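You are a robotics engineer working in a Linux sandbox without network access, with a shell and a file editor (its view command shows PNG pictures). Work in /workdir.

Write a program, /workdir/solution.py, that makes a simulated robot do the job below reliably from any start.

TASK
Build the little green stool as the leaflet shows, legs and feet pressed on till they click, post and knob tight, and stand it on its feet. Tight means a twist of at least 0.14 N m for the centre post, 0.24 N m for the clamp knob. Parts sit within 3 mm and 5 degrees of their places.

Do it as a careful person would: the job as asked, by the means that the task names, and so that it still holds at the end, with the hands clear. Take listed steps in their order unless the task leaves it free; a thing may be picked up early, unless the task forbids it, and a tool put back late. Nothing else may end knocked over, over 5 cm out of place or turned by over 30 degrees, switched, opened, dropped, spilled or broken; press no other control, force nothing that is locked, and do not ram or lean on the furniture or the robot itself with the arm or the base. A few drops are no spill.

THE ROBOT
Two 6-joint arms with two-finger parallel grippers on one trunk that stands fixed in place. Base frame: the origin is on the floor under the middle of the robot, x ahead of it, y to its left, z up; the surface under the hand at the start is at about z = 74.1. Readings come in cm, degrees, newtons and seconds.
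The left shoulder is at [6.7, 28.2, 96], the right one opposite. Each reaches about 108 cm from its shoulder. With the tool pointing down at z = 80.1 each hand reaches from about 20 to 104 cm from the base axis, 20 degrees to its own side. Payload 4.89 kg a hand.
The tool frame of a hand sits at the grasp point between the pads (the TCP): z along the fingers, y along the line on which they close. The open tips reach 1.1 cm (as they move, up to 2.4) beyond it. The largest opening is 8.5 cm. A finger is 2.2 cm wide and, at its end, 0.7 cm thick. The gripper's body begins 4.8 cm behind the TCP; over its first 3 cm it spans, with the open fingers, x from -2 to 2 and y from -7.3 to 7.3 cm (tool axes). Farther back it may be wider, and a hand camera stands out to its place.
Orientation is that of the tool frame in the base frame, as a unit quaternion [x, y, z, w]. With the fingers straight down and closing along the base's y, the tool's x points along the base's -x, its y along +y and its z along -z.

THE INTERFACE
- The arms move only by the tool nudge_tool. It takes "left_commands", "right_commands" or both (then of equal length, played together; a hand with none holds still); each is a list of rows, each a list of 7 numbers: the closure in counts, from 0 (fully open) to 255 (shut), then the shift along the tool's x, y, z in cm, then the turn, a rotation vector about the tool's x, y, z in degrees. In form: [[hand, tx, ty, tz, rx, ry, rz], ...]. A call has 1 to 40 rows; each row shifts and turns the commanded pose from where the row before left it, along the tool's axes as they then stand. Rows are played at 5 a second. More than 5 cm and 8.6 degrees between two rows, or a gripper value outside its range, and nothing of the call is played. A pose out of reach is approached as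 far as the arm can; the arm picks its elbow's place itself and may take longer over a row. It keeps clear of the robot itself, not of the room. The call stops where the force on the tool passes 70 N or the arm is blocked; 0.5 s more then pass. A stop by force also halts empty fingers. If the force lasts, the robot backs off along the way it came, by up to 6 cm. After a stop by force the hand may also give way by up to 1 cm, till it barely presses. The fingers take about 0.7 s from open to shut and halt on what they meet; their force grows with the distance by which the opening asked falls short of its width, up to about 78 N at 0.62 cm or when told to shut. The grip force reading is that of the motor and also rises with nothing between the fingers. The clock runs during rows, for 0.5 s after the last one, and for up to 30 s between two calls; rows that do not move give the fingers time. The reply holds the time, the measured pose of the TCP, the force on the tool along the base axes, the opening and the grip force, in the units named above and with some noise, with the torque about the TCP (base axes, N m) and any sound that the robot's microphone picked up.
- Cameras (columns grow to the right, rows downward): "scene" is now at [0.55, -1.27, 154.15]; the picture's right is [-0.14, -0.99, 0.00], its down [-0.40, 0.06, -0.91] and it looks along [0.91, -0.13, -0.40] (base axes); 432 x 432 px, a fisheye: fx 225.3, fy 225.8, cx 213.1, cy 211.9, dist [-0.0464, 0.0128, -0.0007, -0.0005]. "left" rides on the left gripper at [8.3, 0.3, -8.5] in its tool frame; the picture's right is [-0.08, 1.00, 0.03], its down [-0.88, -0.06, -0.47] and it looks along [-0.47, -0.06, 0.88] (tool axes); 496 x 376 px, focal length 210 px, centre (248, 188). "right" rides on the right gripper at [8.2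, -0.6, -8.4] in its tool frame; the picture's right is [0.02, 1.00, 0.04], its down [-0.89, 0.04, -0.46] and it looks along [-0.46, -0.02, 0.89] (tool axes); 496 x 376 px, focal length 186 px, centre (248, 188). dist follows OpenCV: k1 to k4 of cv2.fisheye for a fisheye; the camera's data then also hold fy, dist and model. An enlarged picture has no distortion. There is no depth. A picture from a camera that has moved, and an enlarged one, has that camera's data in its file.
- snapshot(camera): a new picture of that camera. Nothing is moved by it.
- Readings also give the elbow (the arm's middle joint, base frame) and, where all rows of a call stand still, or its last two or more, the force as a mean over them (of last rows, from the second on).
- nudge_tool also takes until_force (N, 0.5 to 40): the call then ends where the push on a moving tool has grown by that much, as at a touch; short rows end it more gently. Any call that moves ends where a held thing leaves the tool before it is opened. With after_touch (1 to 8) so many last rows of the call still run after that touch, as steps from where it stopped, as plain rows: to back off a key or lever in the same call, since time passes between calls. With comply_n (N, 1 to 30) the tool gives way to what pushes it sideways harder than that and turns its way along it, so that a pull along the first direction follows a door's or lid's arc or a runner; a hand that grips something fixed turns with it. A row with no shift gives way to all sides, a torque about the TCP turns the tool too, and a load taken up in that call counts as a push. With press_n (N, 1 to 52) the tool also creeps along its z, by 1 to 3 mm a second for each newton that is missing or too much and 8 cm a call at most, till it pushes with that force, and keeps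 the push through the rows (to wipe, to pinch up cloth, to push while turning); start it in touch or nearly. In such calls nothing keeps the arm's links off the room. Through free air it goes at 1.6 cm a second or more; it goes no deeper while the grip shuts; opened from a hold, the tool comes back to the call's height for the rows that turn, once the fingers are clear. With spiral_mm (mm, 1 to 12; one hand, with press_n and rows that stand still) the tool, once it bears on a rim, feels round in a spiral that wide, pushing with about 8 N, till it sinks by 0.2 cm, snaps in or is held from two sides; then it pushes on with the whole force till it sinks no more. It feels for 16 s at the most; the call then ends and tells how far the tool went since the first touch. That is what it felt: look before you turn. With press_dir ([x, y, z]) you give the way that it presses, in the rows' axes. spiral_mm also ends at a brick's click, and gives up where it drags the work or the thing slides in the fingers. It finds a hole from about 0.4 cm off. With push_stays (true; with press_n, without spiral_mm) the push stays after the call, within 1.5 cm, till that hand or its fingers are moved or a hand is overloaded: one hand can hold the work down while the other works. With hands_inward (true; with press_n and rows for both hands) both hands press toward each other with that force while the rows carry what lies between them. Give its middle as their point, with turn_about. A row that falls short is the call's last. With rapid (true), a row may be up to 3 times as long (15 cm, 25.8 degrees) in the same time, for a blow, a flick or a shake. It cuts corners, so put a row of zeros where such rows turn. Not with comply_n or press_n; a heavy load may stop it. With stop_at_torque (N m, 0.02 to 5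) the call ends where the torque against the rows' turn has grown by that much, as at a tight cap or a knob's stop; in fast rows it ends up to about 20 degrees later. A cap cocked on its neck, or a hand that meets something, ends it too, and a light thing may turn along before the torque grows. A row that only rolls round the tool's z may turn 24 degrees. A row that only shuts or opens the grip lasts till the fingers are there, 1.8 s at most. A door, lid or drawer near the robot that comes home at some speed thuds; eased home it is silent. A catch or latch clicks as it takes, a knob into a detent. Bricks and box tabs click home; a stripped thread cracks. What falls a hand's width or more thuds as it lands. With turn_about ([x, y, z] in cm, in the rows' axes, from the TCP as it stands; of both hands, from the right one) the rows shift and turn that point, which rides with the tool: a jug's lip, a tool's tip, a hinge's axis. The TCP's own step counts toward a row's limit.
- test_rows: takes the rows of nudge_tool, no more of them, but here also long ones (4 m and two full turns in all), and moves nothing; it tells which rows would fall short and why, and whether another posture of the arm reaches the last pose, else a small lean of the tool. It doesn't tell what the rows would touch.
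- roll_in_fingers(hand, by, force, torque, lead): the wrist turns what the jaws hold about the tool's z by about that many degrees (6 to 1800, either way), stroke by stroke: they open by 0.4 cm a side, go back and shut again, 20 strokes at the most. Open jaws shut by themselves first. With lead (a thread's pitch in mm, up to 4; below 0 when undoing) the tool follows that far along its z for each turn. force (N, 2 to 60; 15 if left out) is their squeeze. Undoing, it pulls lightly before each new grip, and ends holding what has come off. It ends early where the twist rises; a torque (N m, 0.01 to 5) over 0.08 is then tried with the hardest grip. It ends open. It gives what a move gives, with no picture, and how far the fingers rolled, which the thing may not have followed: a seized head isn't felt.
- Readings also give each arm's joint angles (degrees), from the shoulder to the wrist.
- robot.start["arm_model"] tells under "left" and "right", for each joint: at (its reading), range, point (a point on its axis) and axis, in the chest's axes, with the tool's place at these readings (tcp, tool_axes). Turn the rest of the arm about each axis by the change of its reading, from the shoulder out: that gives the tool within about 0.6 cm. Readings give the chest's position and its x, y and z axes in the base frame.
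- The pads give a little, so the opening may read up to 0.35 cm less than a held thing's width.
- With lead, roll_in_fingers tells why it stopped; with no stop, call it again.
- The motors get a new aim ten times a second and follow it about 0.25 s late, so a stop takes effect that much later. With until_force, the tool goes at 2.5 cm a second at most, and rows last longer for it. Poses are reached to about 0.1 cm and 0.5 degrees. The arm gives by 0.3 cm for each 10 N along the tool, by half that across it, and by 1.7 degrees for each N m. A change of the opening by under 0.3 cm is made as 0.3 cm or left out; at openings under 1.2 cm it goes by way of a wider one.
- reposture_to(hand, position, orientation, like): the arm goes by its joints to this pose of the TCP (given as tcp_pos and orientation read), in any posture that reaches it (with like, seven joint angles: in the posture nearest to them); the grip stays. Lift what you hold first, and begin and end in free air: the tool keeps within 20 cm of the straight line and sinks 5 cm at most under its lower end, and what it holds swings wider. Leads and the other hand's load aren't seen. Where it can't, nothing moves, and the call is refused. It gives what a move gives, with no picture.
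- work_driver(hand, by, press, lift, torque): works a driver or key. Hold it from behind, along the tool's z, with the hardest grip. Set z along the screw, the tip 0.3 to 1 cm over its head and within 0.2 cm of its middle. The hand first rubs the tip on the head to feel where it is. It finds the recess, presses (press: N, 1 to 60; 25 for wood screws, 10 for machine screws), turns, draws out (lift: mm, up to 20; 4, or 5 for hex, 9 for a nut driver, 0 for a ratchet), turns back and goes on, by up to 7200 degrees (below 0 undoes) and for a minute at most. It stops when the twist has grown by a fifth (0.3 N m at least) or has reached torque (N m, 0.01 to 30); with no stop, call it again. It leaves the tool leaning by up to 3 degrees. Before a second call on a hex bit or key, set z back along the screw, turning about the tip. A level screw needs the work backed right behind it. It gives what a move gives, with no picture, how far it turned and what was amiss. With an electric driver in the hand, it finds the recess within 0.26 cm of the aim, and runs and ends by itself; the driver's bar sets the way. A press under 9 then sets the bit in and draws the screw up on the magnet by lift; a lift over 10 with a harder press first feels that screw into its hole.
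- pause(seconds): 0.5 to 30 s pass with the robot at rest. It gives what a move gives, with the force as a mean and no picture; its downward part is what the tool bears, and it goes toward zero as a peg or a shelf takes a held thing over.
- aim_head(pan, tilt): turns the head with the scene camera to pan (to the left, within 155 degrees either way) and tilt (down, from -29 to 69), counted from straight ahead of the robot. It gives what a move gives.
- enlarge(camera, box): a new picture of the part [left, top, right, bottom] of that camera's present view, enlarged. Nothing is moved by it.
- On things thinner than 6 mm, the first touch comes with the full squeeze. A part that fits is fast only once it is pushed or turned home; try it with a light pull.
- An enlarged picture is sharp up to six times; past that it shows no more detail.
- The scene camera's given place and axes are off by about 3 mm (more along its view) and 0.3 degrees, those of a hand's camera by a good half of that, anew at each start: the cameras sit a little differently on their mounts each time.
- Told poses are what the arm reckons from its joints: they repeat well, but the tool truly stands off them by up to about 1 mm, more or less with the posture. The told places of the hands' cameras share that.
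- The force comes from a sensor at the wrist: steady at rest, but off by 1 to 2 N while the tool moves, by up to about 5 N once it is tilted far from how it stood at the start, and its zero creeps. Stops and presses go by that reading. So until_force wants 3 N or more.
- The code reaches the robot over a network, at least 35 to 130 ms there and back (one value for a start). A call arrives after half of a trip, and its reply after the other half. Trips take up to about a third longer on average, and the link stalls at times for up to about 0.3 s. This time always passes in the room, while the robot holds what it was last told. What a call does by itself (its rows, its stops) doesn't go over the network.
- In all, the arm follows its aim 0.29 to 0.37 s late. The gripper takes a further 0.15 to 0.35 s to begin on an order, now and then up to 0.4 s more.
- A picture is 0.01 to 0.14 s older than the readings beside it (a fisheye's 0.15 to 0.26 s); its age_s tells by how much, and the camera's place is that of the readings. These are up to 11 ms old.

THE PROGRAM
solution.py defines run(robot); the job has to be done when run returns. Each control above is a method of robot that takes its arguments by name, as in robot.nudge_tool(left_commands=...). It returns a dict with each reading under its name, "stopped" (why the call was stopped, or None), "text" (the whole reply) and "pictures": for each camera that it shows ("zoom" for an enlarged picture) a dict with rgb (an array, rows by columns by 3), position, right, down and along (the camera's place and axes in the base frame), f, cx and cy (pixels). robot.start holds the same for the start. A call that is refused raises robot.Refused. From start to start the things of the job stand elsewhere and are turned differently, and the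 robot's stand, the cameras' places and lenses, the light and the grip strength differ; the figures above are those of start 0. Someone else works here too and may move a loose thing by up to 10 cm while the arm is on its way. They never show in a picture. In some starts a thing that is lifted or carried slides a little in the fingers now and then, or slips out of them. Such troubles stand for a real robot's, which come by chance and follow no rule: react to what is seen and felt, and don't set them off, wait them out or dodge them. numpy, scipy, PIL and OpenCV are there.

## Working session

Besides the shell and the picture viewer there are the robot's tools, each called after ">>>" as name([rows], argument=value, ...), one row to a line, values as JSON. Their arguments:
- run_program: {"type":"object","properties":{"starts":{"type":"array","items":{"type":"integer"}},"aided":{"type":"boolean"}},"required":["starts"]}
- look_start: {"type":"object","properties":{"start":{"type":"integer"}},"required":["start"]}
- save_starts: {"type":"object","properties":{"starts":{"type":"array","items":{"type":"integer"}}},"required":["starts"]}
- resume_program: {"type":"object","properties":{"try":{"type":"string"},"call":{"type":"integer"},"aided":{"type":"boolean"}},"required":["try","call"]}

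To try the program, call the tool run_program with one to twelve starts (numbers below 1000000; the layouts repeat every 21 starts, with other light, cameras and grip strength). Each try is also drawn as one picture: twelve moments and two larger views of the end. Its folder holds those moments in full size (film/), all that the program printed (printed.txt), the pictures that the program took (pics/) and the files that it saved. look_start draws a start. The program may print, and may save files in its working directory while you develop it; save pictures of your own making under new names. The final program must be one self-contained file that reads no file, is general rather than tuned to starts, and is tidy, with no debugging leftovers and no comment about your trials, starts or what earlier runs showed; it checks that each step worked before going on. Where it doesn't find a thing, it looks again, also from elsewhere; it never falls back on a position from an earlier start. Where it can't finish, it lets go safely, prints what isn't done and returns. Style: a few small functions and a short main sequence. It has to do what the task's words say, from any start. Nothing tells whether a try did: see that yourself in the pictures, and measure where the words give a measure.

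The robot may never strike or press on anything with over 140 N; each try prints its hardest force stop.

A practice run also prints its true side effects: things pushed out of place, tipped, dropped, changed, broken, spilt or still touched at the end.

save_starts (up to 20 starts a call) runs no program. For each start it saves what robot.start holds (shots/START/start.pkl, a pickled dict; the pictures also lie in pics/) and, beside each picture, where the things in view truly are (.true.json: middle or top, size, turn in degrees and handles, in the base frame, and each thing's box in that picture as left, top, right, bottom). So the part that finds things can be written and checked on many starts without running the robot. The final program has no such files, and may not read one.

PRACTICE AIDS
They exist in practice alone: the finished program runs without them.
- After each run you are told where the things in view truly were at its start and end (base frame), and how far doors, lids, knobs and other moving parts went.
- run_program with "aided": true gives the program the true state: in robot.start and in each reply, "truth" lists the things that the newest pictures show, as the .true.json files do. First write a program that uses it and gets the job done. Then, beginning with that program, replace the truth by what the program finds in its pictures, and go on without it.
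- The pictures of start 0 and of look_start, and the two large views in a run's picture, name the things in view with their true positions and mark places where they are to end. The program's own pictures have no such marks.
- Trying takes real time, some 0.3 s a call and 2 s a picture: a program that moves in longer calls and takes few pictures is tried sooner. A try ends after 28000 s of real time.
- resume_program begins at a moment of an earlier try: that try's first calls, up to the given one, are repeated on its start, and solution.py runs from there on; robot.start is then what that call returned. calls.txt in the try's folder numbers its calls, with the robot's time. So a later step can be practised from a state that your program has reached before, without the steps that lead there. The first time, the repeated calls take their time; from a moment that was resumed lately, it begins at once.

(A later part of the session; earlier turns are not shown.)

>>> run_program(starts=[59,60,61,62,63,64,65,66,67,68,69,70], aided=true)

```text
start 59: the program ran to its end; ended at 1004 s after 562 calls; force stops 0; side effects: none; picture: runs/042_start59/film.png
truly, at the start (base frame, cm): stool seat middle [81.4, -22.6, 76.6], turned 6.0 degrees; cross brace middle [88.7, -65.0, 76.7], turned -155.0 degrees; centre post middle [72.4, 18.6, 76.9], turned 103.0 degrees; stool leg middle [80.4, 13.5, 77.1], turned -9.0 degrees; stool leg middle [75.3, -4.3, 76.9], turned -57.0 degrees; stool leg middle [100.9, 15.4, 76.3], turned 56.0 degrees; stool leg middle [102.6, 4.9, 76.3], turned 21.0 degrees; clamp knob middle [76.1, 7.1, 76.5], turned -60.0 degrees; rubber foot middle [69.3, -42.6, 75.9], turned -106.0 degrees; rubber foot middle [67.8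, -59.2, 76.7], turned -88.0 degrees; rubber foot middle [77.0, -49.0, 76.7], turned 171.0 degrees; rubber foot middle [74.0, -53.6, 76.7], turned 127.0 degrees; stool brace insert middle [81.3, -56.8, 75.4], turned -117.0 degrees; stool leg insert middle [83.5, 6.1, 76.3], turned -101.0 degrees
truly, at the end (base frame, cm): stool seat middle [80.9, -25.1, 88.7], turned -1.0 degrees; cross brace middle [81.0, -25.1, 81.2], turned 179.0 degrees; stool leg middle [89.6, -19.2, 82.8], turned 40.0 degrees; stool leg middle [72.3, -31.1, 82.8], turned 42.0 degrees; stool leg middle [72.4, -19.0, 82.8], turned 86.0 degrees; rubber foot middle [89.6, -19.2, 75.9], turned -171.0 degrees; rubber foot middle [72.3, -31.1, 75.9], turned -7.0 degrees; rubber foot middle [72.4, -19.0, 75.9], turned 74.0 degrees
Mishap: the left hand missed the leg.
The stool is built and stands on its feet.

start 60: the program ran to its end; ended at 986 s after 560 calls; force stops 0; side effects: none; picture: runs/042_start60/film.png
truly, at the start (base frame, cm): stool seat middle [88.4, -10.0, 76.6], turned -180.0 degrees; cross brace middle [88.2, -39.7, 76.3], turned -166.0 degrees; centre post middle [79.6, 33.6, 76.0], turned 156.0 degrees; stool leg middle [93.1, 34.7, 76.3], turned 85.0 degrees; stool leg middle [74.0, 23.9, 77.1], turned 147.0 degrees; stool leg middle [102.6, 30.9, 76.3], turned -100.0 degrees; stool leg middle [105.4, 16.7, 76.3], turned 55.0 degrees; clamp knob middle [73.0, 14.3, 76.4], turned -94.0 degrees; rubber foot middle [68.0, -26.8, 76.6], turned -160.0 degrees; rubber foot middle [66.7, -47.8, 76.6], turned 147.0 degrees; rubber foot middle [70.6, -33.9, 76.6], turned 94.0 degrees; rubber foot middle [65.5, -38.9, 76.6], turned 149.0 degrees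; stool brace insert middle [77.7, -38.4, 75.4], turned -95.0 degrees; stool leg insert middle [85.9, 19.8, 76.3], turned -91.0 degrees
truly, at the end (base frame, cm): stool seat middle [85.0, -9.0, 88.8], turned -25.0 degrees; cross brace middle [85.0, -9.0, 81.2], turned -25.0 degrees; stool leg middle [95.4, -7.1, 82.8], turned 151.0 degrees; stool leg middle [90.2, -18.1, 82.8], turned -89.0 degrees; stool leg middle [74.6, -10.8, 82.8], turned 91.0 degrees; stool leg middle [79.8, 0.2, 82.8], turned 68.0 degrees; rubber foot middle [79.8, 0.2, 75.8], turned -105.0 degrees; rubber foot middle [95.4, -7.1, 75.8], turned -173.0 degrees; rubber foot middle [74.6, -10.8, 75.8], turned 71.0 degrees; rubber foot middle [90.2, -18.1, 75.8], turned -159.0 degrees
Mishap: the right hand missed the foot.
The stool is built and stands on its feet.

start 61: the program ran to its end; ended at 863 s after 409 calls; force stops 0; side effects: ks leg1 on the floor; picture: runs/042_start61/film.png
truly, at the start (base frame, cm): stool seat middle [87.8, -5.2, 75.9], turned -109.0 degrees; cross brace middle [87.0, -34.5, 75.8], turned -20.0 degrees; centre post middle [75.4, 23.0, 76.1], turned -52.0 degrees; stool leg middle [85.9, 30.3, 82.2], turned 153.0 degrees; stool leg middle [84.0, 35.8, 76.4], turned -177.0 degrees; stool leg middle [105.8, 25.3, 75.6], turned -106.0 degrees; stool leg middle [102.7, 32.6, 81.4], turned -146.0 degrees; clamp knob middle [89.1, 14.6, 75.7], turned 178.0 degrees; rubber foot middle [73.3, -24.8, 75.9], turned 84.0 degrees; rubber foot middle [67.1, -41.1, 75.9], turned 74.0 degrees; rubber foot middle [72.0, -30.0, 75.9], turned 117.0 degrees; rubber foot middle [70.2, -34.9, 75.9], turned 66.0 degrees; stool brace insert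 middle [80.5, -36.2, 74.7], turned -104.0 degrees; stool leg insert middle [85.5, 25.3, 75.6], turned -89.0 degrees
truly, at the end (base frame, cm): stool seat middle [74.7, -8.6, 75.9], turned -81.0 degrees; cross brace middle [87.2, -34.9, 75.8], turned -20.0 degrees; centre post middle [74.7, -8.6, 80.6], turned 153.0 degrees; stool leg middle [67.4, -1.0, 81.9], turned -108.0 degrees; stool leg middle [7.1, 106.0, 1.6], turned -127.0 degrees; stool leg middle [108.2, 33.2, 75.6], turned -1.0 degrees; stool leg middle [79.5, 0.8, 81.9], turned -77.0 degrees; clamp knob middle [89.1, 14.6, 75.7], turned 178.0 degrees; rubber foot middle [73.4, -25.4, 75.9], turned 85.0 degrees; rubber foot middle [67.4, -41.7, 75.9], turned 75.0 degrees; rubber foot middle [72.2, -30.6, 75.9], turned 118.0 degrees; rubber foot middle [70.4, -35.5, 75.9], turned 66.0 degrees
Mishap: the leg is no longer where it was seen.
Mishap: the left hand missed the leg.
Mishap: there is no way to take a leg.
Mishap: the right hand missed the leg.
Mishap: there is no way to take a leg.
Mishap: the right hand missed the leg.
Mishap: the right hand missed the leg.
Mishap: the right hand missed the leg.
Mishap: the right hand missed the leg.
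Not done: fit a leg, fit a leg, fit a brace, fit a knob, tighten the knob, fit a foot, fit a foot, fit a foot, fit a foot, stand the stool on its feet.

start 62: the program ran to its end; ended at 1183 s after 665 calls; force stops 0; side effects: none; picture: runs/042_start62/film.png
truly, at the start (base frame, cm): stool seat middle [84.0, 0.8, 75.6], turned 13.0 degrees; cross brace middle [92.2, -37.6, 75.4], turned -98.0 degrees; centre post middle [65.1, 30.3, 75.9], turned 57.0 degrees; stool leg middle [66.4, 24.6, 81.7], turned -148.0 degrees; stool leg middle [63.5, 36.3, 75.3], turned -156.0 degrees; stool leg middle [92.6, 35.2, 75.3], turned -92.0 degrees; stool leg middle [92.2, 22.2, 75.3], turned -123.0 degrees; clamp knob middle [67.0, -26.4, 75.5], turned -11.0 degrees; rubber foot middle [62.1, 16.4, 75.6], turned -161.0 degrees; rubber foot middle [66.9, -42.1, 75.6], turned 173.0 degrees; rubber foot middle [73.4, -45.8, 75.6], turned -26.0 degrees; rubber foot middle [71.2, -37.8, 75.6], turned 102.0 degrees; stool leg insert middle [73.2, 25.7, 75.3], turned -74.0 degrees
truly, at the end (base frame, cm): stool seat middle [78.1, -3.4, 87.6], turned -20.0 degrees; cross brace middle [78.1, -3.3, 80.1], turned -20.0 degrees; stool leg middle [68.1, -6.1, 81.7], turned -49.0 degrees; stool leg middle [72.2, 5.2, 81.7], turned 81.0 degrees; stool leg middle [84.1, -11.9, 81.7], turned -95.0 degrees; stool leg middle [88.2, -0.7, 81.7], turned -103.0 degrees; rubber foot middle [68.1, -6.1, 74.8], turned -38.0 degrees; rubber foot middle [84.1, -11.9, 74.8], turned -177.0 degrees; rubber foot middle [72.2, 5.2, 74.8], turned 85.0 degrees; rubber foot middle [88.2, -0.7, 74.8], turned 155.0 degrees
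Mishap: the post slipped out of the right hand.
Mishap: the leg slipped out of the left hand.
Mishap: the right hand missed the leg.
Mishap: the right hand missed the leg.
The stool is built and stands on its feet.

start 63: the program ran to its end; ended at 1008 s after 538 calls; force stops 0; side effects: none; picture: runs/042_start63/film.png
truly, at the start (base frame, cm): stool seat middle [76.5, -11.6, 75.9], turned -103.0 degrees; cross brace middle [76.2, -54.3, 75.8], turned -158.0 degrees; centre post middle [67.9, 19.5, 76.1], turned 19.0 degrees; stool leg middle [74.5, 31.6, 75.9], turned 139.0 degrees; stool leg middle [75.8, 13.9, 82.1], turned -60.0 degrees; stool leg middle [87.5, 30.8, 75.6], turned 179.0 degrees; stool leg middle [93.7, 18.9, 75.6], turned 81.0 degrees; clamp knob middle [63.4, 10.4, 75.8], turned -104.0 degrees; rubber foot middle [66.3, -30.0, 76.0], turned -119.0 degrees; rubber foot middle [61.8, -45.1, 76.0], turned 179.0 degrees; rubber foot middle [69.6, -35.3, 76.0], turned -117.0 degrees; rubber foot middle [74.2, -36.0, 76.0], turned 69.0 degrees; stool leg insert middle [76.1, 18.7, 75.6], turned -99.0 degrees; stool brace insert middle [76.8, -40.9, 74.8], turned -106.0 degrees
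truly, at the end (base frame, cm): stool seat middle [79.9, -11.0, 87.9], turned -31.0 degrees; cross brace middle [79.9, -11.0, 80.5], turned -31.0 degrees; stool leg middle [84.0, -20.6, 82.0], turned -119.0 degrees; stool leg middle [69.6, -11.7, 82.0], turned -151.0 degrees; stool leg middle [90.3, -10.4, 82.0], turned -107.0 degrees; stool leg middle [75.8, -1.5, 82.0], turned 49.0 degrees; rubber foot middle [90.3, -10.4, 75.2], turned 102.0 degrees; rubber foot middle [84.0, -20.6, 75.2], turned 165.0 degrees; rubber foot middle [69.6, -11.7, 75.2], turned -97.0 degrees; rubber foot middle [75.8, -1.5, 75.2], turned 77.0 degrees
The stool is built and stands on its feet.

start 64: the program ran to its end; ended at 1166 s after 602 calls; force stops 0; side effects: none; picture: runs/042_start64/film.png
truly, at the start (base frame, cm): stool seat middle [82.2, -6.9, 76.0], turned -79.0 degrees; cross brace middle [92.9, -42.0, 75.9], turned 1.0 degrees; centre post middle [81.4, 5.9, 75.5], turned 102.0 degrees; stool leg middle [71.1, 25.8, 76.5], turned -47.0 degrees; stool leg middle [71.1, 18.6, 76.5], turned -36.0 degrees; stool leg middle [94.4, 44.2, 75.7], turned -124.0 degrees; stool leg middle [99.0, 30.7, 75.7], turned -103.0 degrees; clamp knob middle [73.6, -46.5, 75.9], turned -45.0 degrees; rubber foot middle [75.5, 15.7, 76.1], turned 19.0 degrees; rubber foot middle [70.0, -35.3, 76.0], turned 121.0 degrees; rubber foot middle [95.7, -25.0, 75.3], turned -21.0 degrees; rubber foot middle [65.4, -46.3, 75.9], turned 44.0 degrees; stool leg insert middle [81.0, 21.1, 75.7], turned -77.0 degrees; stool brace insert middle [79.6, -37.1, 74.8], turned -86.0 degrees
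truly, at the end (base frame, cm): stool seat middle [81.6, -6.7, 87.9], turned 30.0 degrees; cross brace middle [81.6, -6.7, 80.5], turned -150.0 degrees; stool leg middle [85.9, 2.7, 82.1], turned -34.0 degrees; stool leg middle [77.3, -16.0, 82.1], turned 161.0 degrees; stool leg middle [71.3, -5.8, 82.1], turned 128.0 degrees; rubber foot middle [77.3, -16.0, 75.3], turned -169.0 degrees; rubber foot middle [71.3, -5.8, 75.3], turned -130.0 degrees; rubber foot middle [85.9, 2.7, 75.3], turned -59.0 degrees
Mishap: the leg did not go on.
The stool is built and stands on its feet.

start 65: the program ran to its end; ended at 990 s after 555 calls; force stops 0; side effects: none; picture: runs/042_start65/film.png
truly, at the start (base frame, cm): stool seat middle [84.1, -4.3, 76.5], turned -1.0 degrees; cross brace middle [83.5, -41.7, 76.5], turned -100.0 degrees; centre post middle [65.2, 11.1, 76.0], turned 80.0 degrees; stool leg middle [77.7, 27.3, 77.0], turned -177.0 degrees; stool leg middle [68.1, 30.7, 76.8], turned 125.0 degrees; stool leg middle [94.8, 40.5, 76.2], turned 70.0 degrees; stool leg middle [99.6, 16.8, 76.2], turned 12.0 degrees; clamp knob middle [75.1, 22.2, 76.3], turned -128.0 degrees; rubber foot middle [64.9, -30.4, 76.5], turned -117.0 degrees; rubber foot middle [65.8, -50.8, 76.5], turned 146.0 degrees; rubber foot middle [65.8, -36.0, 76.5], turned -129.0 degrees; rubber foot middle [62.8, -45.9, 76.5], turned -4.0 degrees; stool brace insert middle [76.2, -40.2, 75.3], turned -94.0 degrees; stool leg insert middle [82.3, 20.0, 76.2], turned -93.0 degrees
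truly, at the end (base frame, cm): stool seat middle [80.9, -6.9, 88.4], turned -11.0 degrees; cross brace middle [80.9, -7.0, 81.0], turned 169.0 degrees; stool leg middle [71.5, -11.1, 82.5], turned 75.0 degrees; stool leg middle [73.8, 0.6, 82.5], turned 96.0 degrees; stool leg middle [88.0, -14.4, 82.5], turned -72.0 degrees; stool leg middle [90.3, -2.7, 82.5], turned -171.0 degrees; rubber foot middle [71.5, -11.1, 75.8], turned -59.0 degrees; rubber foot middle [88.0, -14.4, 75.8], turned -164.0 degrees; rubber foot middle [90.3, -2.7, 75.8], turned 47.0 degrees; rubber foot middle [73.8, 0.6, 75.8], turned -105.0 degrees
Mishap: the right hand missed the foot.
The stool is built and stands on its feet.

start 66: the program ran to its end; ended at 958 s after 535 calls; force stops 0; side effects: none; picture: runs/042_start66/film.png
truly, at the start (base frame, cm): stool seat middle [87.1, -12.3, 75.5], turned -43.0 degrees; cross brace middle [90.3, -47.7, 75.7], turned 38.0 degrees; centre post middle [71.3, 3.5, 75.3], turned -127.0 degrees; stool leg middle [84.3, 39.2, 75.2], turned 94.0 degrees; stool leg middle [77.1, 18.1, 76.0], turned 43.0 degrees; stool leg middle [106.2, 12.5, 75.2], turned -154.0 degrees; stool leg middle [91.8, 13.0, 81.6], turned 3.0 degrees; clamp knob middle [70.6, 21.6, 75.4], turned -114.0 degrees; rubber foot middle [75.0, -31.8, 75.6], turned 76.0 degrees; rubber foot middle [67.4, -46.1, 75.6], turned 119.0 degrees; rubber foot middle [75.8, -39.1, 75.6], turned -105.0 degrees; rubber foot middle [69.0, -35.4, 75.6], turned -78.0 degrees; stool brace insert middle [81.7, -39.8, 74.4], turned -107.0 degrees; stool leg insert middle [82.8, 17.1, 75.2], turned -85.0 degrees
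truly, at the end (base frame, cm): stool seat middle [82.9, -8.6, 87.4], turned -4.0 degrees; cross brace middle [82.9, -8.6, 80.0], turned -5.0 degrees; stool leg middle [91.8, -3.3, 81.6], turned -41.0 degrees; stool leg middle [75.0, -2.0, 81.6], turned 25.0 degrees; stool leg middle [74.1, -13.8, 81.6], turned 136.0 degrees; stool leg middle [90.9, -15.2, 81.6], turned -39.0 degrees; rubber foot middle [75.0, -2.0, 74.8], turned 105.0 degrees; rubber foot middle [91.8, -3.3, 74.8], turned -33.0 degrees; rubber foot middle [74.1, -13.8, 74.8], turned 11.0 degrees; rubber foot middle [90.9, -15.2, 74.8], turned -116.0 degrees
The stool is built and stands on its feet.

start 67: the simulator could not run this start; take another

start 68: the program ran to its end; ended at 1216 s after 658 calls; force stops 0; side effects: none; picture: runs/042_start68/film.png
truly, at the start (base frame, cm): stool seat middle [83.2, 1.4, 75.5], turned 103.0 degrees; cross brace middle [85.8, -33.6, 75.6], turned 112.0 degrees; centre post middle [72.8, 31.9, 75.8], turned 21.0 degrees; stool leg middle [67.9, 27.2, 76.0], turned 97.0 degrees; stool leg middle [76.8, 47.4, 75.3], turned -83.0 degrees; stool leg middle [95.9, 29.8, 75.3], turned 22.0 degrees; stool leg middle [92.4, 43.4, 75.3], turned 45.0 degrees; clamp knob middle [71.0, -28.0, 75.5], turned -139.0 degrees; rubber foot middle [70.0, -20.6, 75.6], turned -100.0 degrees; rubber foot middle [71.5, -40.4, 75.6], turned 17.0 degrees; rubber foot middle [73.0, 17.9, 75.6], turned -169.0 degrees; rubber foot middle [73.1, -33.4, 75.6], turned 121.0 degrees; stool brace insert middle [80.2, -30.1, 74.5], turned -78.0 degrees; stool leg insert middle [78.9, 28.0, 75.3], turned -78.0 degrees
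truly, at the end (base frame, cm): stool seat middle [79.8, 1.6, 87.2], turned -176.0 degrees; cross brace middle [79.8, 1.6, 80.0], turned 4.0 degrees; stool leg middle [87.6, 7.9, 81.5], turned -16.0 degrees; stool leg middle [71.9, -4.8, 81.5], turned -3.0 degrees; stool leg middle [71.1, 6.8, 81.5], turned -35.0 degrees; rubber foot middle [71.1, 6.8, 74.8], turned -75.0 degrees; rubber foot middle [71.9, -4.8, 74.8], turned -6.0 degrees; rubber foot middle [87.6, 7.9, 74.8], turned -127.0 degrees
Mishap: the fingers met something beside the post.
Mishap: the seat has shifted.
Mishap: the right hand missed the foot.
The stool is built and stands on its feet.

start 69: the program ran to its end; ended at 1370 s after 729 calls; force stops 0; side effects: none; picture: runs/042_start69/film.png
truly, at the start (base frame, cm): stool seat middle [83.6, -10.6, 76.5], turned -177.0 degrees; cross brace middle [94.7, -35.4, 76.6], turned -141.0 degrees; centre post middle [76.6, 22.0, 76.7], turned -128.0 degrees; stool leg middle [73.4, 29.9, 77.0], turned -85.0 degrees; stool leg middle [77.9, 3.2, 76.2], turned 85.0 degrees; stool leg middle [105.4, 16.9, 76.2], turned -54.0 degrees; stool leg middle [104.9, 11.0, 76.2], turned -45.0 degrees; clamp knob middle [75.4, -46.7, 76.4], turned 3.0 degrees; rubber foot middle [74.7, -31.2, 76.6], turned 132.0 degrees; rubber foot middle [71.6, 15.2, 76.5], turned 128.0 degrees; rubber foot middle [67.8, -29.3, 75.7], turned 73.0 degrees; rubber foot middle [70.7, -38.4, 76.2], turned 4.0 degrees
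truly, at the end (base frame, cm): stool seat middle [82.9, -7.0, 88.5], turned -1.0 degrees; cross brace middle [83.0, -7.0, 81.0], turned -1.0 degrees; stool leg middle [74.5, -0.9, 82.6], turned 12.0 degrees; stool leg middle [74.3, -12.8, 82.6], turned 49.0 degrees; stool leg middle [91.3, -13.2, 82.6], turned 52.0 degrees; stool leg middle [91.5, -1.2, 82.6], turned -170.0 degrees; rubber foot middle [74.5, -0.9, 75.7], turned -55.0 degrees; rubber foot middle [91.5, -1.2, 75.7], turned -39.0 degrees; rubber foot middle [74.3, -12.8, 75.7], turned 156.0 degrees; rubber foot middle [91.2, -13.2, 75.7], turned 90.0 degrees
Mishap: the seat slipped out of the right hand.
Mishap: the left hand missed the leg.
Mishap: the left hand missed the leg.
Mishap: the left hand missed the leg.
Mishap: the left hand missed the leg.
Mishap: the left hand missed the leg.
Mishap: the left hand missed the leg.
Mishap: the left hand missed the leg.
Mishap: the left hand missed the leg.
Mishap: the left hand missed the leg.
The stool is built and stands on its feet.

start 70: the program ran to its end; ended at 1014 s after 566 calls; force stops 0; side effects: none; picture: runs/042_start70/film.png
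truly, at the start (base frame, cm): stool seat middle [89.9, -11.7, 75.8], turned -147.0 degrees; cross brace middle [99.4, -50.8, 75.7], turned -118.0 degrees; centre post middle [63.9, 18.5, 76.0], turned -158.0 degrees; stool leg middle [65.6, 10.1, 75.9], turned -97.0 degrees; stool leg middle [92.3, 4.5, 75.5], turned 101.0 degrees; stool leg middle [93.5, 29.9, 75.5], turned -88.0 degrees; stool leg middle [87.3, 17.2, 81.7], turned 8.0 degrees; clamp knob middle [74.6, -52.7, 75.7], turned -67.0 degrees; rubber foot middle [79.7, -33.2, 75.9], turned 169.0 degrees; rubber foot middle [69.1, 7.4, 75.8], turned -18.0 degrees; rubber foot middle [78.0, -40.8, 75.9], turned -70.0 degrees; rubber foot middle [74.7, -46.5, 75.9], turned 102.0 degrees; stool leg insert middle [77.8, 18.4, 75.5], turned -69.0 degrees
truly, at the end (base frame, cm): stool seat middle [85.8, -12.7, 87.3], turned 44.0 degrees; cross brace middle [85.7, -12.7, 80.1], turned -136.0 degrees; stool leg middle [75.9, -14.3, 81.6], turned -177.0 degrees; stool leg middle [87.6, -2.9, 81.6], turned 87.0 degrees; stool leg middle [83.9, -22.6, 81.6], turned -87.0 degrees; clamp knob middle [85.8, -12.7, 78.7], turned -115.0 degrees; rubber foot middle [87.6, -2.9, 75.1], turned -94.0 degrees; rubber foot middle [75.9, -14.3, 75.1], turned -104.0 degrees; rubber foot middle [83.9, -22.6, 75.1], turned -142.0 degrees; rubber foot middle [95.6, -11.1, 75.1], turned -29.0 degrees
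Mishap: the right hand missed the foot.
The stool is built and stands on its feet.
```

```bash
cd /workdir && ls src runs | tail -50 && wc -l src/*.py && cat c.sh && cat runs/042_start61/log.txt | sh c.sh 200 | head -80
```

```text
029_start47
029_start48
029_start49
029_start50
029_start51
029_start52
029_start53
029_start54
029_start55
030_start14
030_start48
030_start49
030_start53
030_start54
030_start56
030_start58
031_start48
032_start48
033_start48
034_start13
035_start13
036_start17
037_start17
038_start17
039_start13
040_start13
041_start13
042_start59
042_start60
042_start61
042_start62
042_start63
042_start64
042_start65
042_start66
042_start68
042_start69
042_start70

src:
10_geometry.py
20_arms.py
30_shapes.py
40_vision.py
50_survey.py
55_stray.py
60_planning.py
70_bench.py
80_steps.py
90_debug.py
   73 src/10_geometry.py
  195 src/20_arms.py
   93 src/30_shapes.py
  224 src/40_vision.py
  255 src/50_survey.py
   53 src/55_stray.py
  303 src/60_planning.py
  184 src/70_bench.py
  372 src/80_steps.py
  104 src/90_debug.py
 1856 total
sed -e "s/'turn_about': \[[^]]*\],\? \?//" -e 's/  */ /g' -e 's/(right hand)//;s/(left hand)//' -e 's/the force on the tool changed by as much as was asked/touch/' -e 's/the torque grew by the amount asked/torque/' -e "s/'//g" | grep -v 'enlarge\|snapshot' | cut -c1-${1:-200}
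 #1 t1 {pan: 0, tilt: 42}
 #5 t4 L10 [47.98, 33.06, 120.02] F[0.1, -0.2, -0.8] Mz-0.01 op8.52/0 q7=-6 R10 [47.97, -33.0, 119.95] F[0.0, 0.1, -0.4] Mz0.02 op8.52/0 q7=-6
 #8 t8 L14 [81.54, 17.17, 107.9] F[0.9, -0.3, -0.9] Mz0.07 op8.52/0 q7=-73 R14 [82.0, -31.09, 108.03] F[0.8, 0.8, -1.2] Mz-0.03 op8.52/0 q7=-84
 #11 t12 R14 [48.0, -33.01, 120.0] F[0.1, -0.2, 0.0] Mz0.02 op8.52/0 q7=-6
 #12 t16 L15 [78.01, -7.09, 96.66] F[0.2, 0.2, -1.2] Mz0.01 op8.52/0 q7=96
 #14 t19 L11 [83.38, 1.45, 96.62] F[-0.2, -0.1, -0.7] Mz-0.01 op8.52/0 q7=-51
 #16 t23 L16 [48.1, 32.97, 120.08] F[0.5, -0.1, -0.5] Mz-0.01 op8.52/0 q7=-6
 #17 t27 R18 [83.73, -1.55, 96.78] F[-0.2, 0.1, -0.2] Mz0.01 op8.52/0 q7=129
 #19 t30 R10 [81.69, -5.1, 102.67] F[0.0, 0.2, -0.3] Mz0.01 op8.52/0 q7=17
 #21 t33 R10 [87.81, -11.09, 96.66] F[0.1, -0.1, 0.1] Mz0.0 op8.52/0 q7=-98
 #23 t38 R17 [47.94, -32.9, 119.97] F[0.4, 0.2, 0.0] Mz0.0 op8.52/0 q7=-6
 #26 t41 L14 [82.06, 18.83, 108.04] F[0.9, -1.0, -0.8] Mz0.05 op8.52/0 q7=-74 R14 [82.04, -29.18, 108.0] F[1.1, 0.8, -0.6] Mz-0.01 op8.52/0 q7=-82
SURVEY table 74.03 scale 1.037 
 seat [87.83 -5.19 75.92] ax[0. 0. 1.] q0.69 ERR[0.03 0.01 0.02] tilt0/0 yaw-0.2 
 brace [ 87.22 -34.55 75.85] ax[ 0. -0.05 1. ] q0.49 ERR[ 0.22 -0.05 0.05] tilt3/2 yaw-0.3 
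 leg [105.43 25.26 76.27] ax[-0.28 -0.96 -0. ] q0.62 ERR[-0.37 -0.04 0.67] tilt90/90 
 leg [83.98 35.71 76.72] ax[-1. -0.05 -0. ] q0.60 ERR[-0.02 -0.09 0.32] tilt90/90 
 leg [86.17 30.05 82.57] ax[-0.05 -0.01 1. ] q0.47 ERR[ 0.27 -0.25 0.37] tilt3/0 
 leg [100.49 31.52 83.78] ax[0.1 0.05 0.99] q0.40 ERR[-2.21 -1.08 2.38] tilt6/0 
 post [74.85 23.8 76.46] ax[ 0.61 -0.79 -0.02] q0.45 ERR[ 0.17 -0.15 0.33] tilt91/90 
 knob [89.15 14.55 75.97] ax[ 0.1 -0.03 0.99] q0.68 ERR[ 0.05 -0.05 0.27] tilt6/0 
 foot [ 67.32 -41.02 75.85] ax[ 0.05 -0.02 1. ] q0.56 ERR[ 0.22 0.08 -0.05] tilt3/0 
 foot [ 70.39 -34.85 75.82] ax[ 0.04 -0.04 1. ] q0.55 ERR[ 0.19 0.05 -0.08] tilt3/0 
 foot [ 73.49 -24.81 75.96] ax[ 0.01 -0.02 1. ] q0.54 ERR[ 0.19 -0.01 0.06] tilt1/0 
 foot [ 72.21 -30.01 75.9 ] ax[ 0.02 -0.01 1. ] q0.53 ERR[ 0.21 -0.01 0. ] tilt1/0
 #29 t50 L13 [48.01, 33.06, 119.98] F[0.1, -0.9, -0.4] Mz-0.02 op8.52/0 q7=-6
 #30 t54 R13 [78.99, -11.48, 82.44] F[-0.3, 0.5, 0.3] Mz0.01 op3.05/0 q7=13
 #31 t58 {until_force: 5} R19 [79.01, -11.48, 80.1] F[-0.1, 0.1, 1.1] Mz0.02 op3.05/0 q7=13 stopped in row 16 : touch
 #32 t59 R3 [79.01, -11.47, 84.03] F[0.3, 0.2, -0.1] Mz-0.02 op3.05/0 q7=13
 #33 t63 R14 [47.87, -33.06, 119.88] F[-0.2, 0.5, -0.1] Mz0.01 op3.05/0 q7=-6
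 #36 t66 L14 [81.99, 18.78, 108.01] F[0.7, -0.7, -1.1] Mz0.04 op8.52/0 q7=-75 R14 [82.04, -29.32, 107.9] F[1.1, 1.0, -0.8] Mz-0.02 op8.52/0 q7=-82
SURVEY table 74.01 scale 1.037 
 seat [87.85 -5.18 75.9 ] ax[0. 0. 1.] q0.69 ERR[0.05 0.02 0. ] tilt0/0 yaw-0.3 
 brace [ 87.23 -34.57 75.81] ax[-0. -0.05 1. ] q0.49 ERR[ 0.23 -0.07 0.01] tilt3/2 yaw-0.3 
 leg [83.95 35.69 76.7 ] ax[-1. -0.04 -0. ] q0.63 ERR[-0.05 -0.11 0.3 ] tilt90/90 
 leg [105.36 25.26 76.31] ax[-0.28 -0.96 0. ] q0.61 ERR[-0.44 -0.04 0.71] tilt90/90 
 leg [86.1 30.04 82.58] ax[-0.04 -0.02 1. ] q0.49 ERR[ 0.2 -0.26 0.38] tilt3/0 
 leg [100.66 31.59 83.55] ax[0.09 0.05 1. ] q0.43 ERR[-2.04 -1.01 2.15] tilt6/0 
 post [74.81 23.79 76.45] ax[ 0.61 -0.79 -0.02] q0.44 ERR[ 0.14 -0.16 0.32] tilt91/90 
 knob [89.11 14.53 75.98] ax[ 0.09 -0.04 1. ] q0.68 ERR[ 0.01 -0.07 0.28] tilt6/0 
 foot [ 70.36 -34.86 75.81] ax[ 0.03 -0.03 1. ] q0.55 ERR[ 0.16 0.04 -0.09] tilt2/0 
 foot [ 67.32 -41.04 75.81] ax[ 0.08 -0.02 1. ] q0.55 ERR[ 0.22 0.06 -0.09] tilt5/0 
 foot [ 73.5 -24.82 75.91] ax[ 0.01 -0.02 1. ] q0.53 ERR[ 0.2 -0.02 0.01] tilt1/0 
 foot [ 72.21 -30.02 75.87] ax[ 0.01 -0.01 1. ] q0.52 ERR[ 0.21 -0.02 -0.03] tilt0/0
== mount post real 103
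GRASP right seat [ 79.07 -11.45 78.84] [ 0. 0. -1.] w5.8 held [-7.63 7.63 4.83]
== pick real 103
GRASP right seat [ 79.07 -11.45 78.84] [ 0. 0. -1.] w5.8 held [-7.63 7.63 4.83]
 #39 t76 L13 [47.96, 32.96, 119.99] F[0.2, -0.9, -0.2] Mz-0.01 op8.52/0 q7=-6
 #40 t79 R11 [77.99, -17.38, 92.79] F[0.0, 0.2, -0.3] Mz0.01 op6.53/0 q7=18
 #42 t81 R5 [79.13, -11.49, 86.39] F[0.1, 0.3, 0.5] Mz0.01 op6.53/0 q7=22
SEEN seat [87.86 -5.1 75.87] ax[0. 0. 1.] q0.78 ERR[ 0.06 0.1 -0.03] tilt0/0 yaw-0.0 q2 0.85 
GRASP right seat [ 79.11 -11.4 78.81] [ 0. 0. -1.] w5.8 held [-7.63 7.63 4.83]
 #44 t82 R2 [79.07, -11.39, 86.29] F[-0.3, 0.1, 0.3] Mz0.01 op5.83/0 q7=22
 #45 t83 R3 [79.07, -11.38, 82.52] F[-0.2, -0.1, -0.1] Mz0.02 op5.83/0 q7=22
 #46 t86 {until_force: 5} R10 [79.05, -11.37, 78.83] F[-0.6, 0.2, 0.0] Mz0.02 op5.83/0 q7=22
 #47 t88 R1 [79.04, -11.38, 78.83] F[-0.1, 0.1, 0.2] Mz0.03 op4.15/53 q7=22
 #48 t90 R5 [79.06, -11.44, 82.84] F[0.0, 0.3, -3.4] Mz0.0 op4.15/52 q7=22
== set_down real 138
 #49 t92 R7 [71.76, -12.82, 81.27] F[-0.3, 0.6, -3.4] Mz0.01 op4.15/53 q7=4
 #50 t96 {until_force: 7} R17 [71.8, -12.82, 78.83] F[-0.1, 0.1, -1.6] Mz-0.01 op4.15/53 q7=3 stopped in row 17 : touch
 #51 t98 R1 [71.81, -12.82, 78.86] F[-0.2, 0.4, 0.3] Mz0.0 op6.0/0 q7=3
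 #52 t99 R4 [71.8, -12.81, 83.88] F[0.3, 0.4, 0.1] Mz0.01 op6.0/0 q7=3
== pick real 158
GRASP left post [74. 24.85 77.72] [-0.01 0.02 -1. ] w4.3 held [2.05 0. 1.24]
 #53 t103 R13 [47.96, -33.04, 119.92] F[-0.2, 0.3, 0.0] Mz0.0 op6.0/0 q7=-6
 #54 t106 L12 [69.48, 20.93, 93.67] F[0.3, -0.6, 0.1] Mz0.0 op6.53/0 q7=-45
 #56 t109 L9 [74.11, 24.7, 85.25] F[-0.1, -0.4, -0.5] Mz0.0 op6.53/0 q7=-49
SEEN post [74.68 23.9 75.98] ax[ 0.6 -0.8 0.01] q0.89 ERR[ 0.01 -0.05 -0.11] tilt89/90 q2 0.90 
GRASP left post [73.85 25. 77.2 ] [ 0.01 -0.01 -1. ] w4.3 held [ 2.05 -0. 1.23]
 #58 t111 L2 [73.75, 25.06, 84.74] F[0.1, 0.4, -0.3] Mz0.01 op4.32/0 q7=-50
 #59 t112 L3 [73.85, 25.04, 80.83] F[0.8, -0.7, -0.4] Mz0.01 op4.32/0 q7=-50
 #60 t115 {until_force: 5} L10 [73.85, 25.0, 77.26] F[-0.2, 0.2, -0.1] Mz0.0 op4.32/0 q7=-50
 #61 t117 L1 [73.85, 25.0, 77.26] F[0.3, 0.1, -0.2] Mz0.01 op2.64/54 q7=-50
 #62 t119 L5 [73.84, 25.03, 81.22] F[-0.2, -0.3, -1.2] Mz-0.03 op2.64/54 q7=-50 heard: thud
LOAD post [74.76 23.86 79.87] ax[ 0.6 -0.8 0.03] q0.78 ERR[ 0.08 -0.1 -0.2 ] tilt89/90 held [2. 0.01 1.29] [-1. 0. -0.]
== hand_over real 197
 #65 t123 L15 [84.05, 23.0, 96.18] F[-2.1, 0.1, -0.9] Mz0.19 op2.64/54 q7=-102 heard: thud
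 #66 t127 R16 [84.16, 12.3, 104.69] F[-0.1, -2.2, 2.0] Mz-0.02 op4.32/0 q7=23
LOAD post [84.1 21.29 96.29] ax[-0. -0.72 0.69] q0.38 ERR[ 0.1 0.02 -0.08] tilt46/46 held [2.05 0.01 1.13] [-1. -0. 0.01]
```

```bash
cd /workdir && cat runs/042_start61/log.txt | sh c.sh 170 | sed -n '81,400p' | grep -v '^ #' | head -70; grep -n 'thud' runs/042_start*/log.txt | sh c.sh 170; ls runs/042_start61 | head -30
```

```text
LOAD post [83.67 20.96 96.64] ax[-0.05 -0.72 0.69] q0.47 ERR[-0.39 -0.19 0.27] tilt46/46 held [0.18 0.03 6.2 ] [ 0.06 0. -1. ]
== line_up real 247
LOAD post [78.05 -3.68 81.83] ax[-0. 0.04 1. ] q0.77 ERR[-0.06 -0.13 0.13] tilt2/3 held [0.13 0.03 6.22] [ 0.05 0. -1. ]
SEAT seat [78.07 -4.05 75.88] ax[0. 0. 1.] q0.73 ERR[-0.03 -0.05 -0.02] tilt0/0 yaw0.4
HOME [77.6 -4.01 82.16]
FAST False seat [79.29 -6.44 75.86] ax[-0.02 -0.01 1. ] q0.81
== line_up real 348
LOAD post [78.06 -3.95 81.95] ax[0. 0.03 1. ] q0.78 ERR[-0.04 -0.22 0.14] tilt2/3 held [0.13 0.02 6.29] [ 0.05 0. -1. ]
SEAT seat [79.35 -6.4 75.86] ax[0. 0. 1.] q0.75 ERR[ 0.05 0. -0.04] tilt0/0 yaw0.5
HOME [78.91 -6.35 82.22]
FAST True seat [78.99 -6.6 76.84] ax[-0.02 -0.01 1. ] q0.80
== tighten post real 406
== mount leg real 529
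GRASP right seat [79.35 -6.4 82.61] [-0. -0. -1.] w5.8 held [-0. 0. 8.65]
== pick real 529
GRASP left leg [85.87 29.96 87.61] [ 0.04 0.02 -1. ] w4.8 held [ 0. 0. 12.5]
SEEN leg [85.84 30.25 82.28] ax[-0.01 0.01 1. ] q0.92 ERR[-0.06 -0.05 0.08] tilt1/0 q2 0.72 
GRASP left leg [85.79 30.28 87.32] [ 0.01 -0.01 -1. ] w4.8 held [-0. 0. 12.5]
LOAD leg [86.08 30.26 86.14] ax[-0.02 0.01 1. ] q0.58 ERR[ 0.18 -0.04 -0.06] tilt1/0 held [-0.15 0.01 12.58] [ 0.01 0. -1. ]
== line_up real 554
LOAD leg [73.27 2.16 86.57] ax[-0.01 0.02 1. ] q0.94 ERR[-0.03 -0.24 0.07] tilt1/1 held [ 0.22 0.04 12.54] [-0.01 0. -1. ]
SEAT seat [79.42 -6.45 75.85] ax[0. 0. 1.] q0.70 ERR[ 0.02 -0.05 -0.05] tilt0/0 yaw0.1
HOME [73.73 2.74 86.97]
== mount leg real 595
GRASP right seat [79.42 -6.45 82.6 ] [-0. -0. -1.] w5.8 held [0. 0. 8.65]
== pick real 595
GRASP left leg [101. 31.85 88.81] [ 0.26 -0.05 -0.96] w4.8 held [ 4.26 0. 12.01]
SEEN leg [102.54 32.65 81.54] ax[-0. 0. 1.] q0.94 ERR[-0.16 0.05 0.14] tilt0/0 q2 0.88 
GRASP left leg [102.42 32.67 86.82] [ 0.34 -0. -0.94] w4.8 held [ 4.26 0. 12.01]
LOAD leg [103.29 32.61 84.55] ax[ 0.06 -0. 1. ] q0.51 ERR[ 0.59 -0.09 -0.75] tilt3/1 held [ 4.36 -0.02 12.15] [-0.34 0. -0.94]
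== line_up real 617
LOAD leg [86.17 1.95 86.56] ax[-0.01 0. 1. ] q0.96 ERR[-0.13 -0.15 0.06] tilt1/1 held [ 4.36 -0.02 12.19] [-0.34 0. -0.94]
SEAT seat [79.55 -6.36 75.83] ax[0. 0. 1.] q0.65 ERR[-0.05 -0.06 -0.07] tilt0/0 yaw0.3
HOME [86.29 1.99 87.35]
== mount leg real 653
GRASP right seat [79.55 -6.36 82.58] [-0. -0. -1.] w5.8 held [0. 0. 8.65]
== pick real 653
GRASP left leg [80.97 35.55 77.71] [ 0. 0. -1.] w4.8 held [-10.45 0. 1.01]
PRINT Mishap: the leg is no longer where it was seen.
== free_hands real 665
SURVEY table 74.01 scale 1.037 
 seat [79.76 -6.28 75.83] ax[0. 0. 1.] q0.69 ERR[ 0.06 -0.08 -0.07] tilt0/0 yaw-0.8 
 brace [ 87.23 -34.54 75.81] ax[-0. -0.05 1. ] q0.55 ERR[ 0.23 -0.04 0.01] tilt3/2 yaw-0.3 
 leg [105.15 25.1 76.39] ax[-0.29 -0.96 0.02] q0.64 ERR[-0.65 -0.2 0.79] tilt89/90 
 knob [89.6 14.49 75.61] ax[ 0.04 -0.01 1. ] q0.37 
 foot [ 70.32 -34.83 75.84] ax[0.02 0. 1. ] q0.49 ERR[ 0.12 0.07 -0.06] tilt1/0 
 foot [ 72.18 -30. 75.9 ] ax[0. 0.02 1. ] q0.47 ERR[ 0.18 -0. -0. ] tilt1/0 
 foot [ 73.46 -24.78 75.96] ax[ 0.02 -0. 1. ] q0.44 ERR[0.16 0.02 0.06] tilt1/0 
 foot [ 67.29 -41.05 75.82] ax[ 0.01 -0.05 1. ] q0.46 ERR[ 0.19 0.05 -0.08] tilt3/0
STRAY None
== mount leg real 720
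GRASP right seat [79.76 -6.28 82.58] [-0. -0. -1.] w5.8 held [-0. 0. 8.65]
== pick real 720
GRASP left leg [103.33 21.7 77.59] [ 0.59 0.35 -0.73] w7.8 held [7.53 0. 8.85]
SEEN leg [105.84 25.26 75.71] ax[-0.28 -0.96 -0. ] q0.95 ERR[ 0.04 -0.04 0.11] tilt90/90 q2 0.98 
GRASP left leg [104.91 24.68 76.85] [ 0.59 0.37 -0.72] w7.8 held [5.38 0. 6.78]
PRINT Mishap: the left hand missed the leg.
== free_hands real 745
SURVEY table 74.01 scale 1.037 
 seat [79.74 -6.31 75.83] ax[0. 0. 1.] q0.73 ERR[ 0.04 -0.11 -0.07] tilt0/0 yaw0.1 
 brace [ 87.24 -34.57 75.83] ax[ 0. -0.05 1. ] q0.50 ERR[ 0.24 -0.07 0.03] tilt3/2 yaw-0.3 
 leg [107.71 32.92 76.28] ax[-0.01 -1. -0.01] q0.70 ERR[-0.49 -0.28 0.68] tilt90/90 
 knob [89.17 14.52 75.94] ax[ 0.08 -0.03 1. ] q0.68 ERR[ 0.07 -0.08 0.24] tilt5/0 
 foot [ 67.29 -41.03 75.84] ax[ 0.03 -0.01 1. ] q0.54 ERR[ 0.19 0.07 -0.06] tilt2/0 
 foot [ 70.37 -34.85 75.81] ax[ 0.06 -0.01 1. ] q0.52 ERR[ 0.17 0.05 -0.09] tilt3/0 
 foot [ 72.21 -30.03 75.88] ax[ 0.03 -0.01 1. ] q0.51 ERR[ 0.21 -0.03 -0.02] tilt2/0 
 foot [ 73.52 -24.84 75.9 ] ax[ 0.06 -0.06 1. ] q0.51 ERR[ 0.22 -0.04 -0. ] tilt5/0
STRAY None
== mount leg real 802
GRASP right seat [79.74 -6.31 82.58] [-0. -0. -1.] w5.8 held [0. 0. 8.65]
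runs/042_start61/log.txt:99: #62 t119 L5 [73.84, 25.03, 81.22] F[-0.2, -0.3, -1.2] Mz-0.03 op2.64/54 q7=-50 heard: thud
runs/042_start61/log.txt:104: #65 t123 L15 [84.05, 23.0, 96.18] F[-2.1, 0.1, -0.9] Mz0.19 op2.64/54 q7=-102 heard: thud
calls.txt
film
film.png
log.txt
lost0215.pkl
lost0245.pkl
lost0271.pkl
lost0297.pkl
lost0323.pkl
lost0350.pkl
lost0376.pkl
lost0402.pkl
pics
printed.txt
solution.py
state0004.pkl
state0038.pkl
state0114.pkl
state0139.pkl
state0165.pkl
state0189.pkl
state0193.pkl
state0215.pkl
state0223.pkl
state0245.pkl
state0249.pkl
state0271.pkl
state0275.pkl
state0297.pkl
state0301.pkl
```

View /workdir/runs/042_start61/film.png

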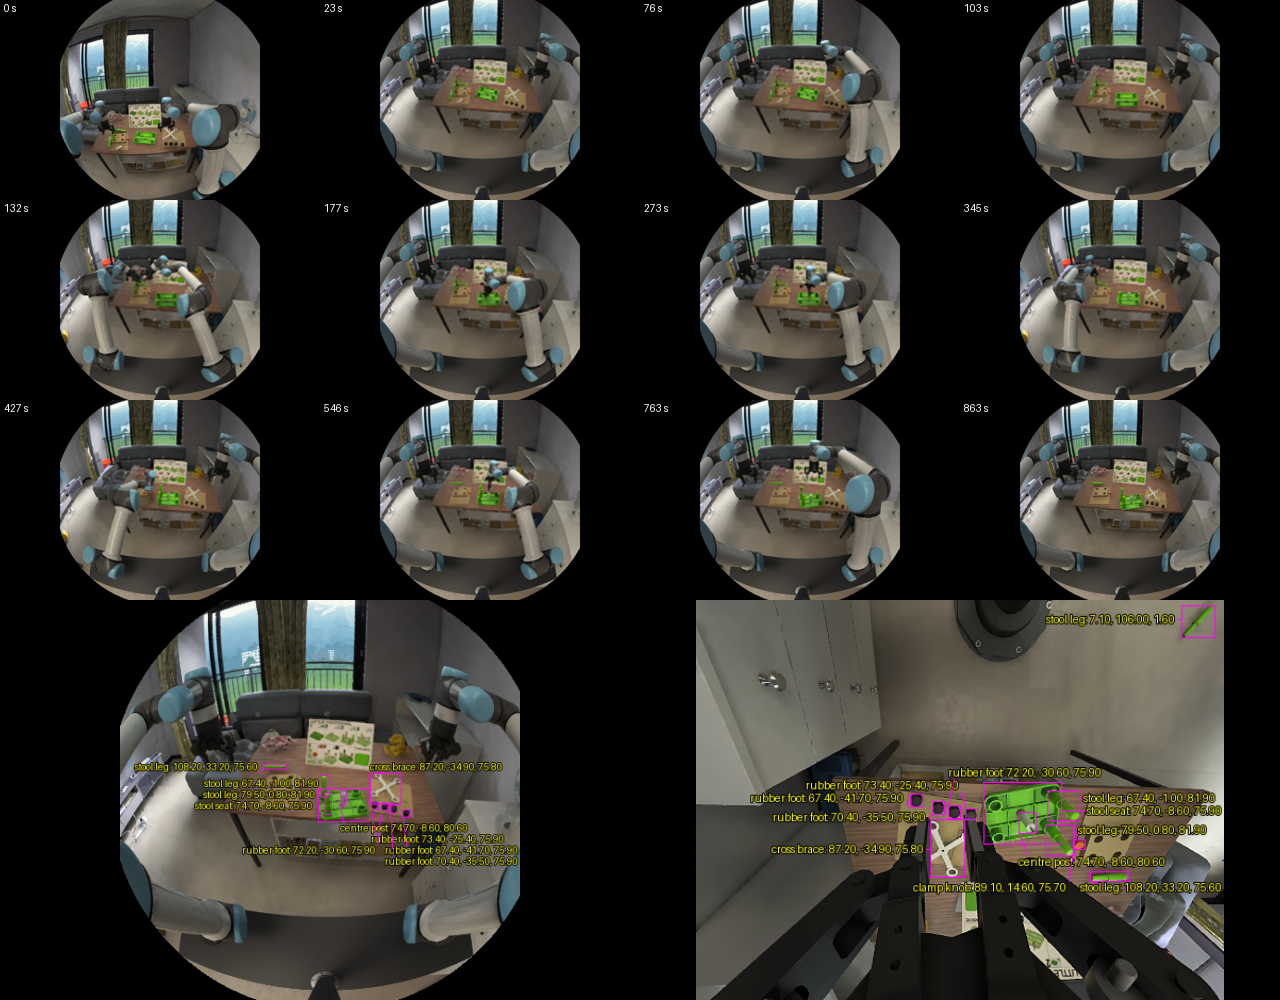

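```bash
cd /workdir && ls runs/042_start61/pics | head -60 | tr '\n' ' '; sed -n '50,66p' runs/042_start61/calls.txt | cut -c1-150; cat mont.py | head -20
```

```text
000_left.json 000_left.png 000_right.json 000_right.png 000_scene.json 000_scene.png 002_scene.json 002_scene.png 003_left.json 003_left.png 004_right.json 004_right.png 006_zoom.json 006_zoom.png 007_zoom.json 007_zoom.png 010_left.json 010_left.png 011_right.json 011_right.png 015_left.json 015_left.png 017_left.json 017_left.png 021_right.json 021_right.png 024_right.json 024_right.png 026_right.json 026_right.png 029_zoom.json 029_zoom.png 030_zoom.json 030_zoom.png 032_left.json 032_left.png 033_right.json 033_right.png 042_zoom.json 042_zoom.png 043_zoom.json 043_zoom.png 045_left.json 045_left.png 046_right.json 046_right.png 050_zoom.json 050_zoom.png 052_zoom.json 052_zoom.png 068_zoom.json 068_zoom.png 071_zoom.json 071_zoom.png 078_zoom.json 078_zoom.png 079_zoom.json 079_zoom.png 083_zoom.json 083_zoom.png 50 96.3 s nudge_tool
51 97.9 s nudge_tool
52 99.4 s nudge_tool
53 103.0 s nudge_tool
54 106.1 s nudge_tool
55 106.2 s enlarge
56 108.8 s nudge_tool
57 108.8 s enlarge
58 110.8 s nudge_tool
59 112.2 s nudge_tool
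60 114.9 s nudge_tool
61 117.1 s nudge_tool
62 118.9 s nudge_tool
63 119.0 s enlarge
64 119.1 s enlarge
65 123.0 s nudge_tool
66 127.0 s nudge_tool
import sys,cv2,numpy as np
# usage: mont.py out cols scale files...
out,cols,sc=sys.argv[1],int(sys.argv[2]),float(sys.argv[3])
ims=[cv2.imread(f) for f in sys.argv[4:]]
ims=[cv2.resize(i,None,fx=sc,fy=sc,interpolation=cv2.INTER_CUBIC if sc>1 else cv2.INTER_AREA) for i in ims]
for i,f in zip(ims,sys.argv[4:]):
    cv2.putText(i,f[-28:],(3,12),cv2.FONT_HERSHEY_SIMPLEX,0.4,(0,255,255),1)
h=max(i.shape[0] for i in ims);w=max(i.shape[1] for i in ims)
rows=(len(ims)+cols-1)//cols
M=np.zeros((rows*h,cols*w,3),np.uint8)
for k,i in enumerate(ims):
    r,c=divmod(k,cols);M[r*h:r*h+i.shape[0],c*w:c*w+i.shape[1]]=i
cv2.imwrite(out,M)
```

```bash
cd /workdir && ls runs/042_start61/film; P=runs/042_start61/pics; python mont.py /tmp/m.png 3 0.7 $P/042_zoom.png $P/045_left.png $P/068_zoom.png $P/071_zoom.png $P/078_zoom.png $P/079_zoom.png
```

```text
00_0s.png
01_23s.png
02_76s.png
03_103s.png
04_132s.png
05_177s.png
06_273s.png
07_345s.png
08_427s.png
09_546s.png
10_763s.png
11_863s.png
```

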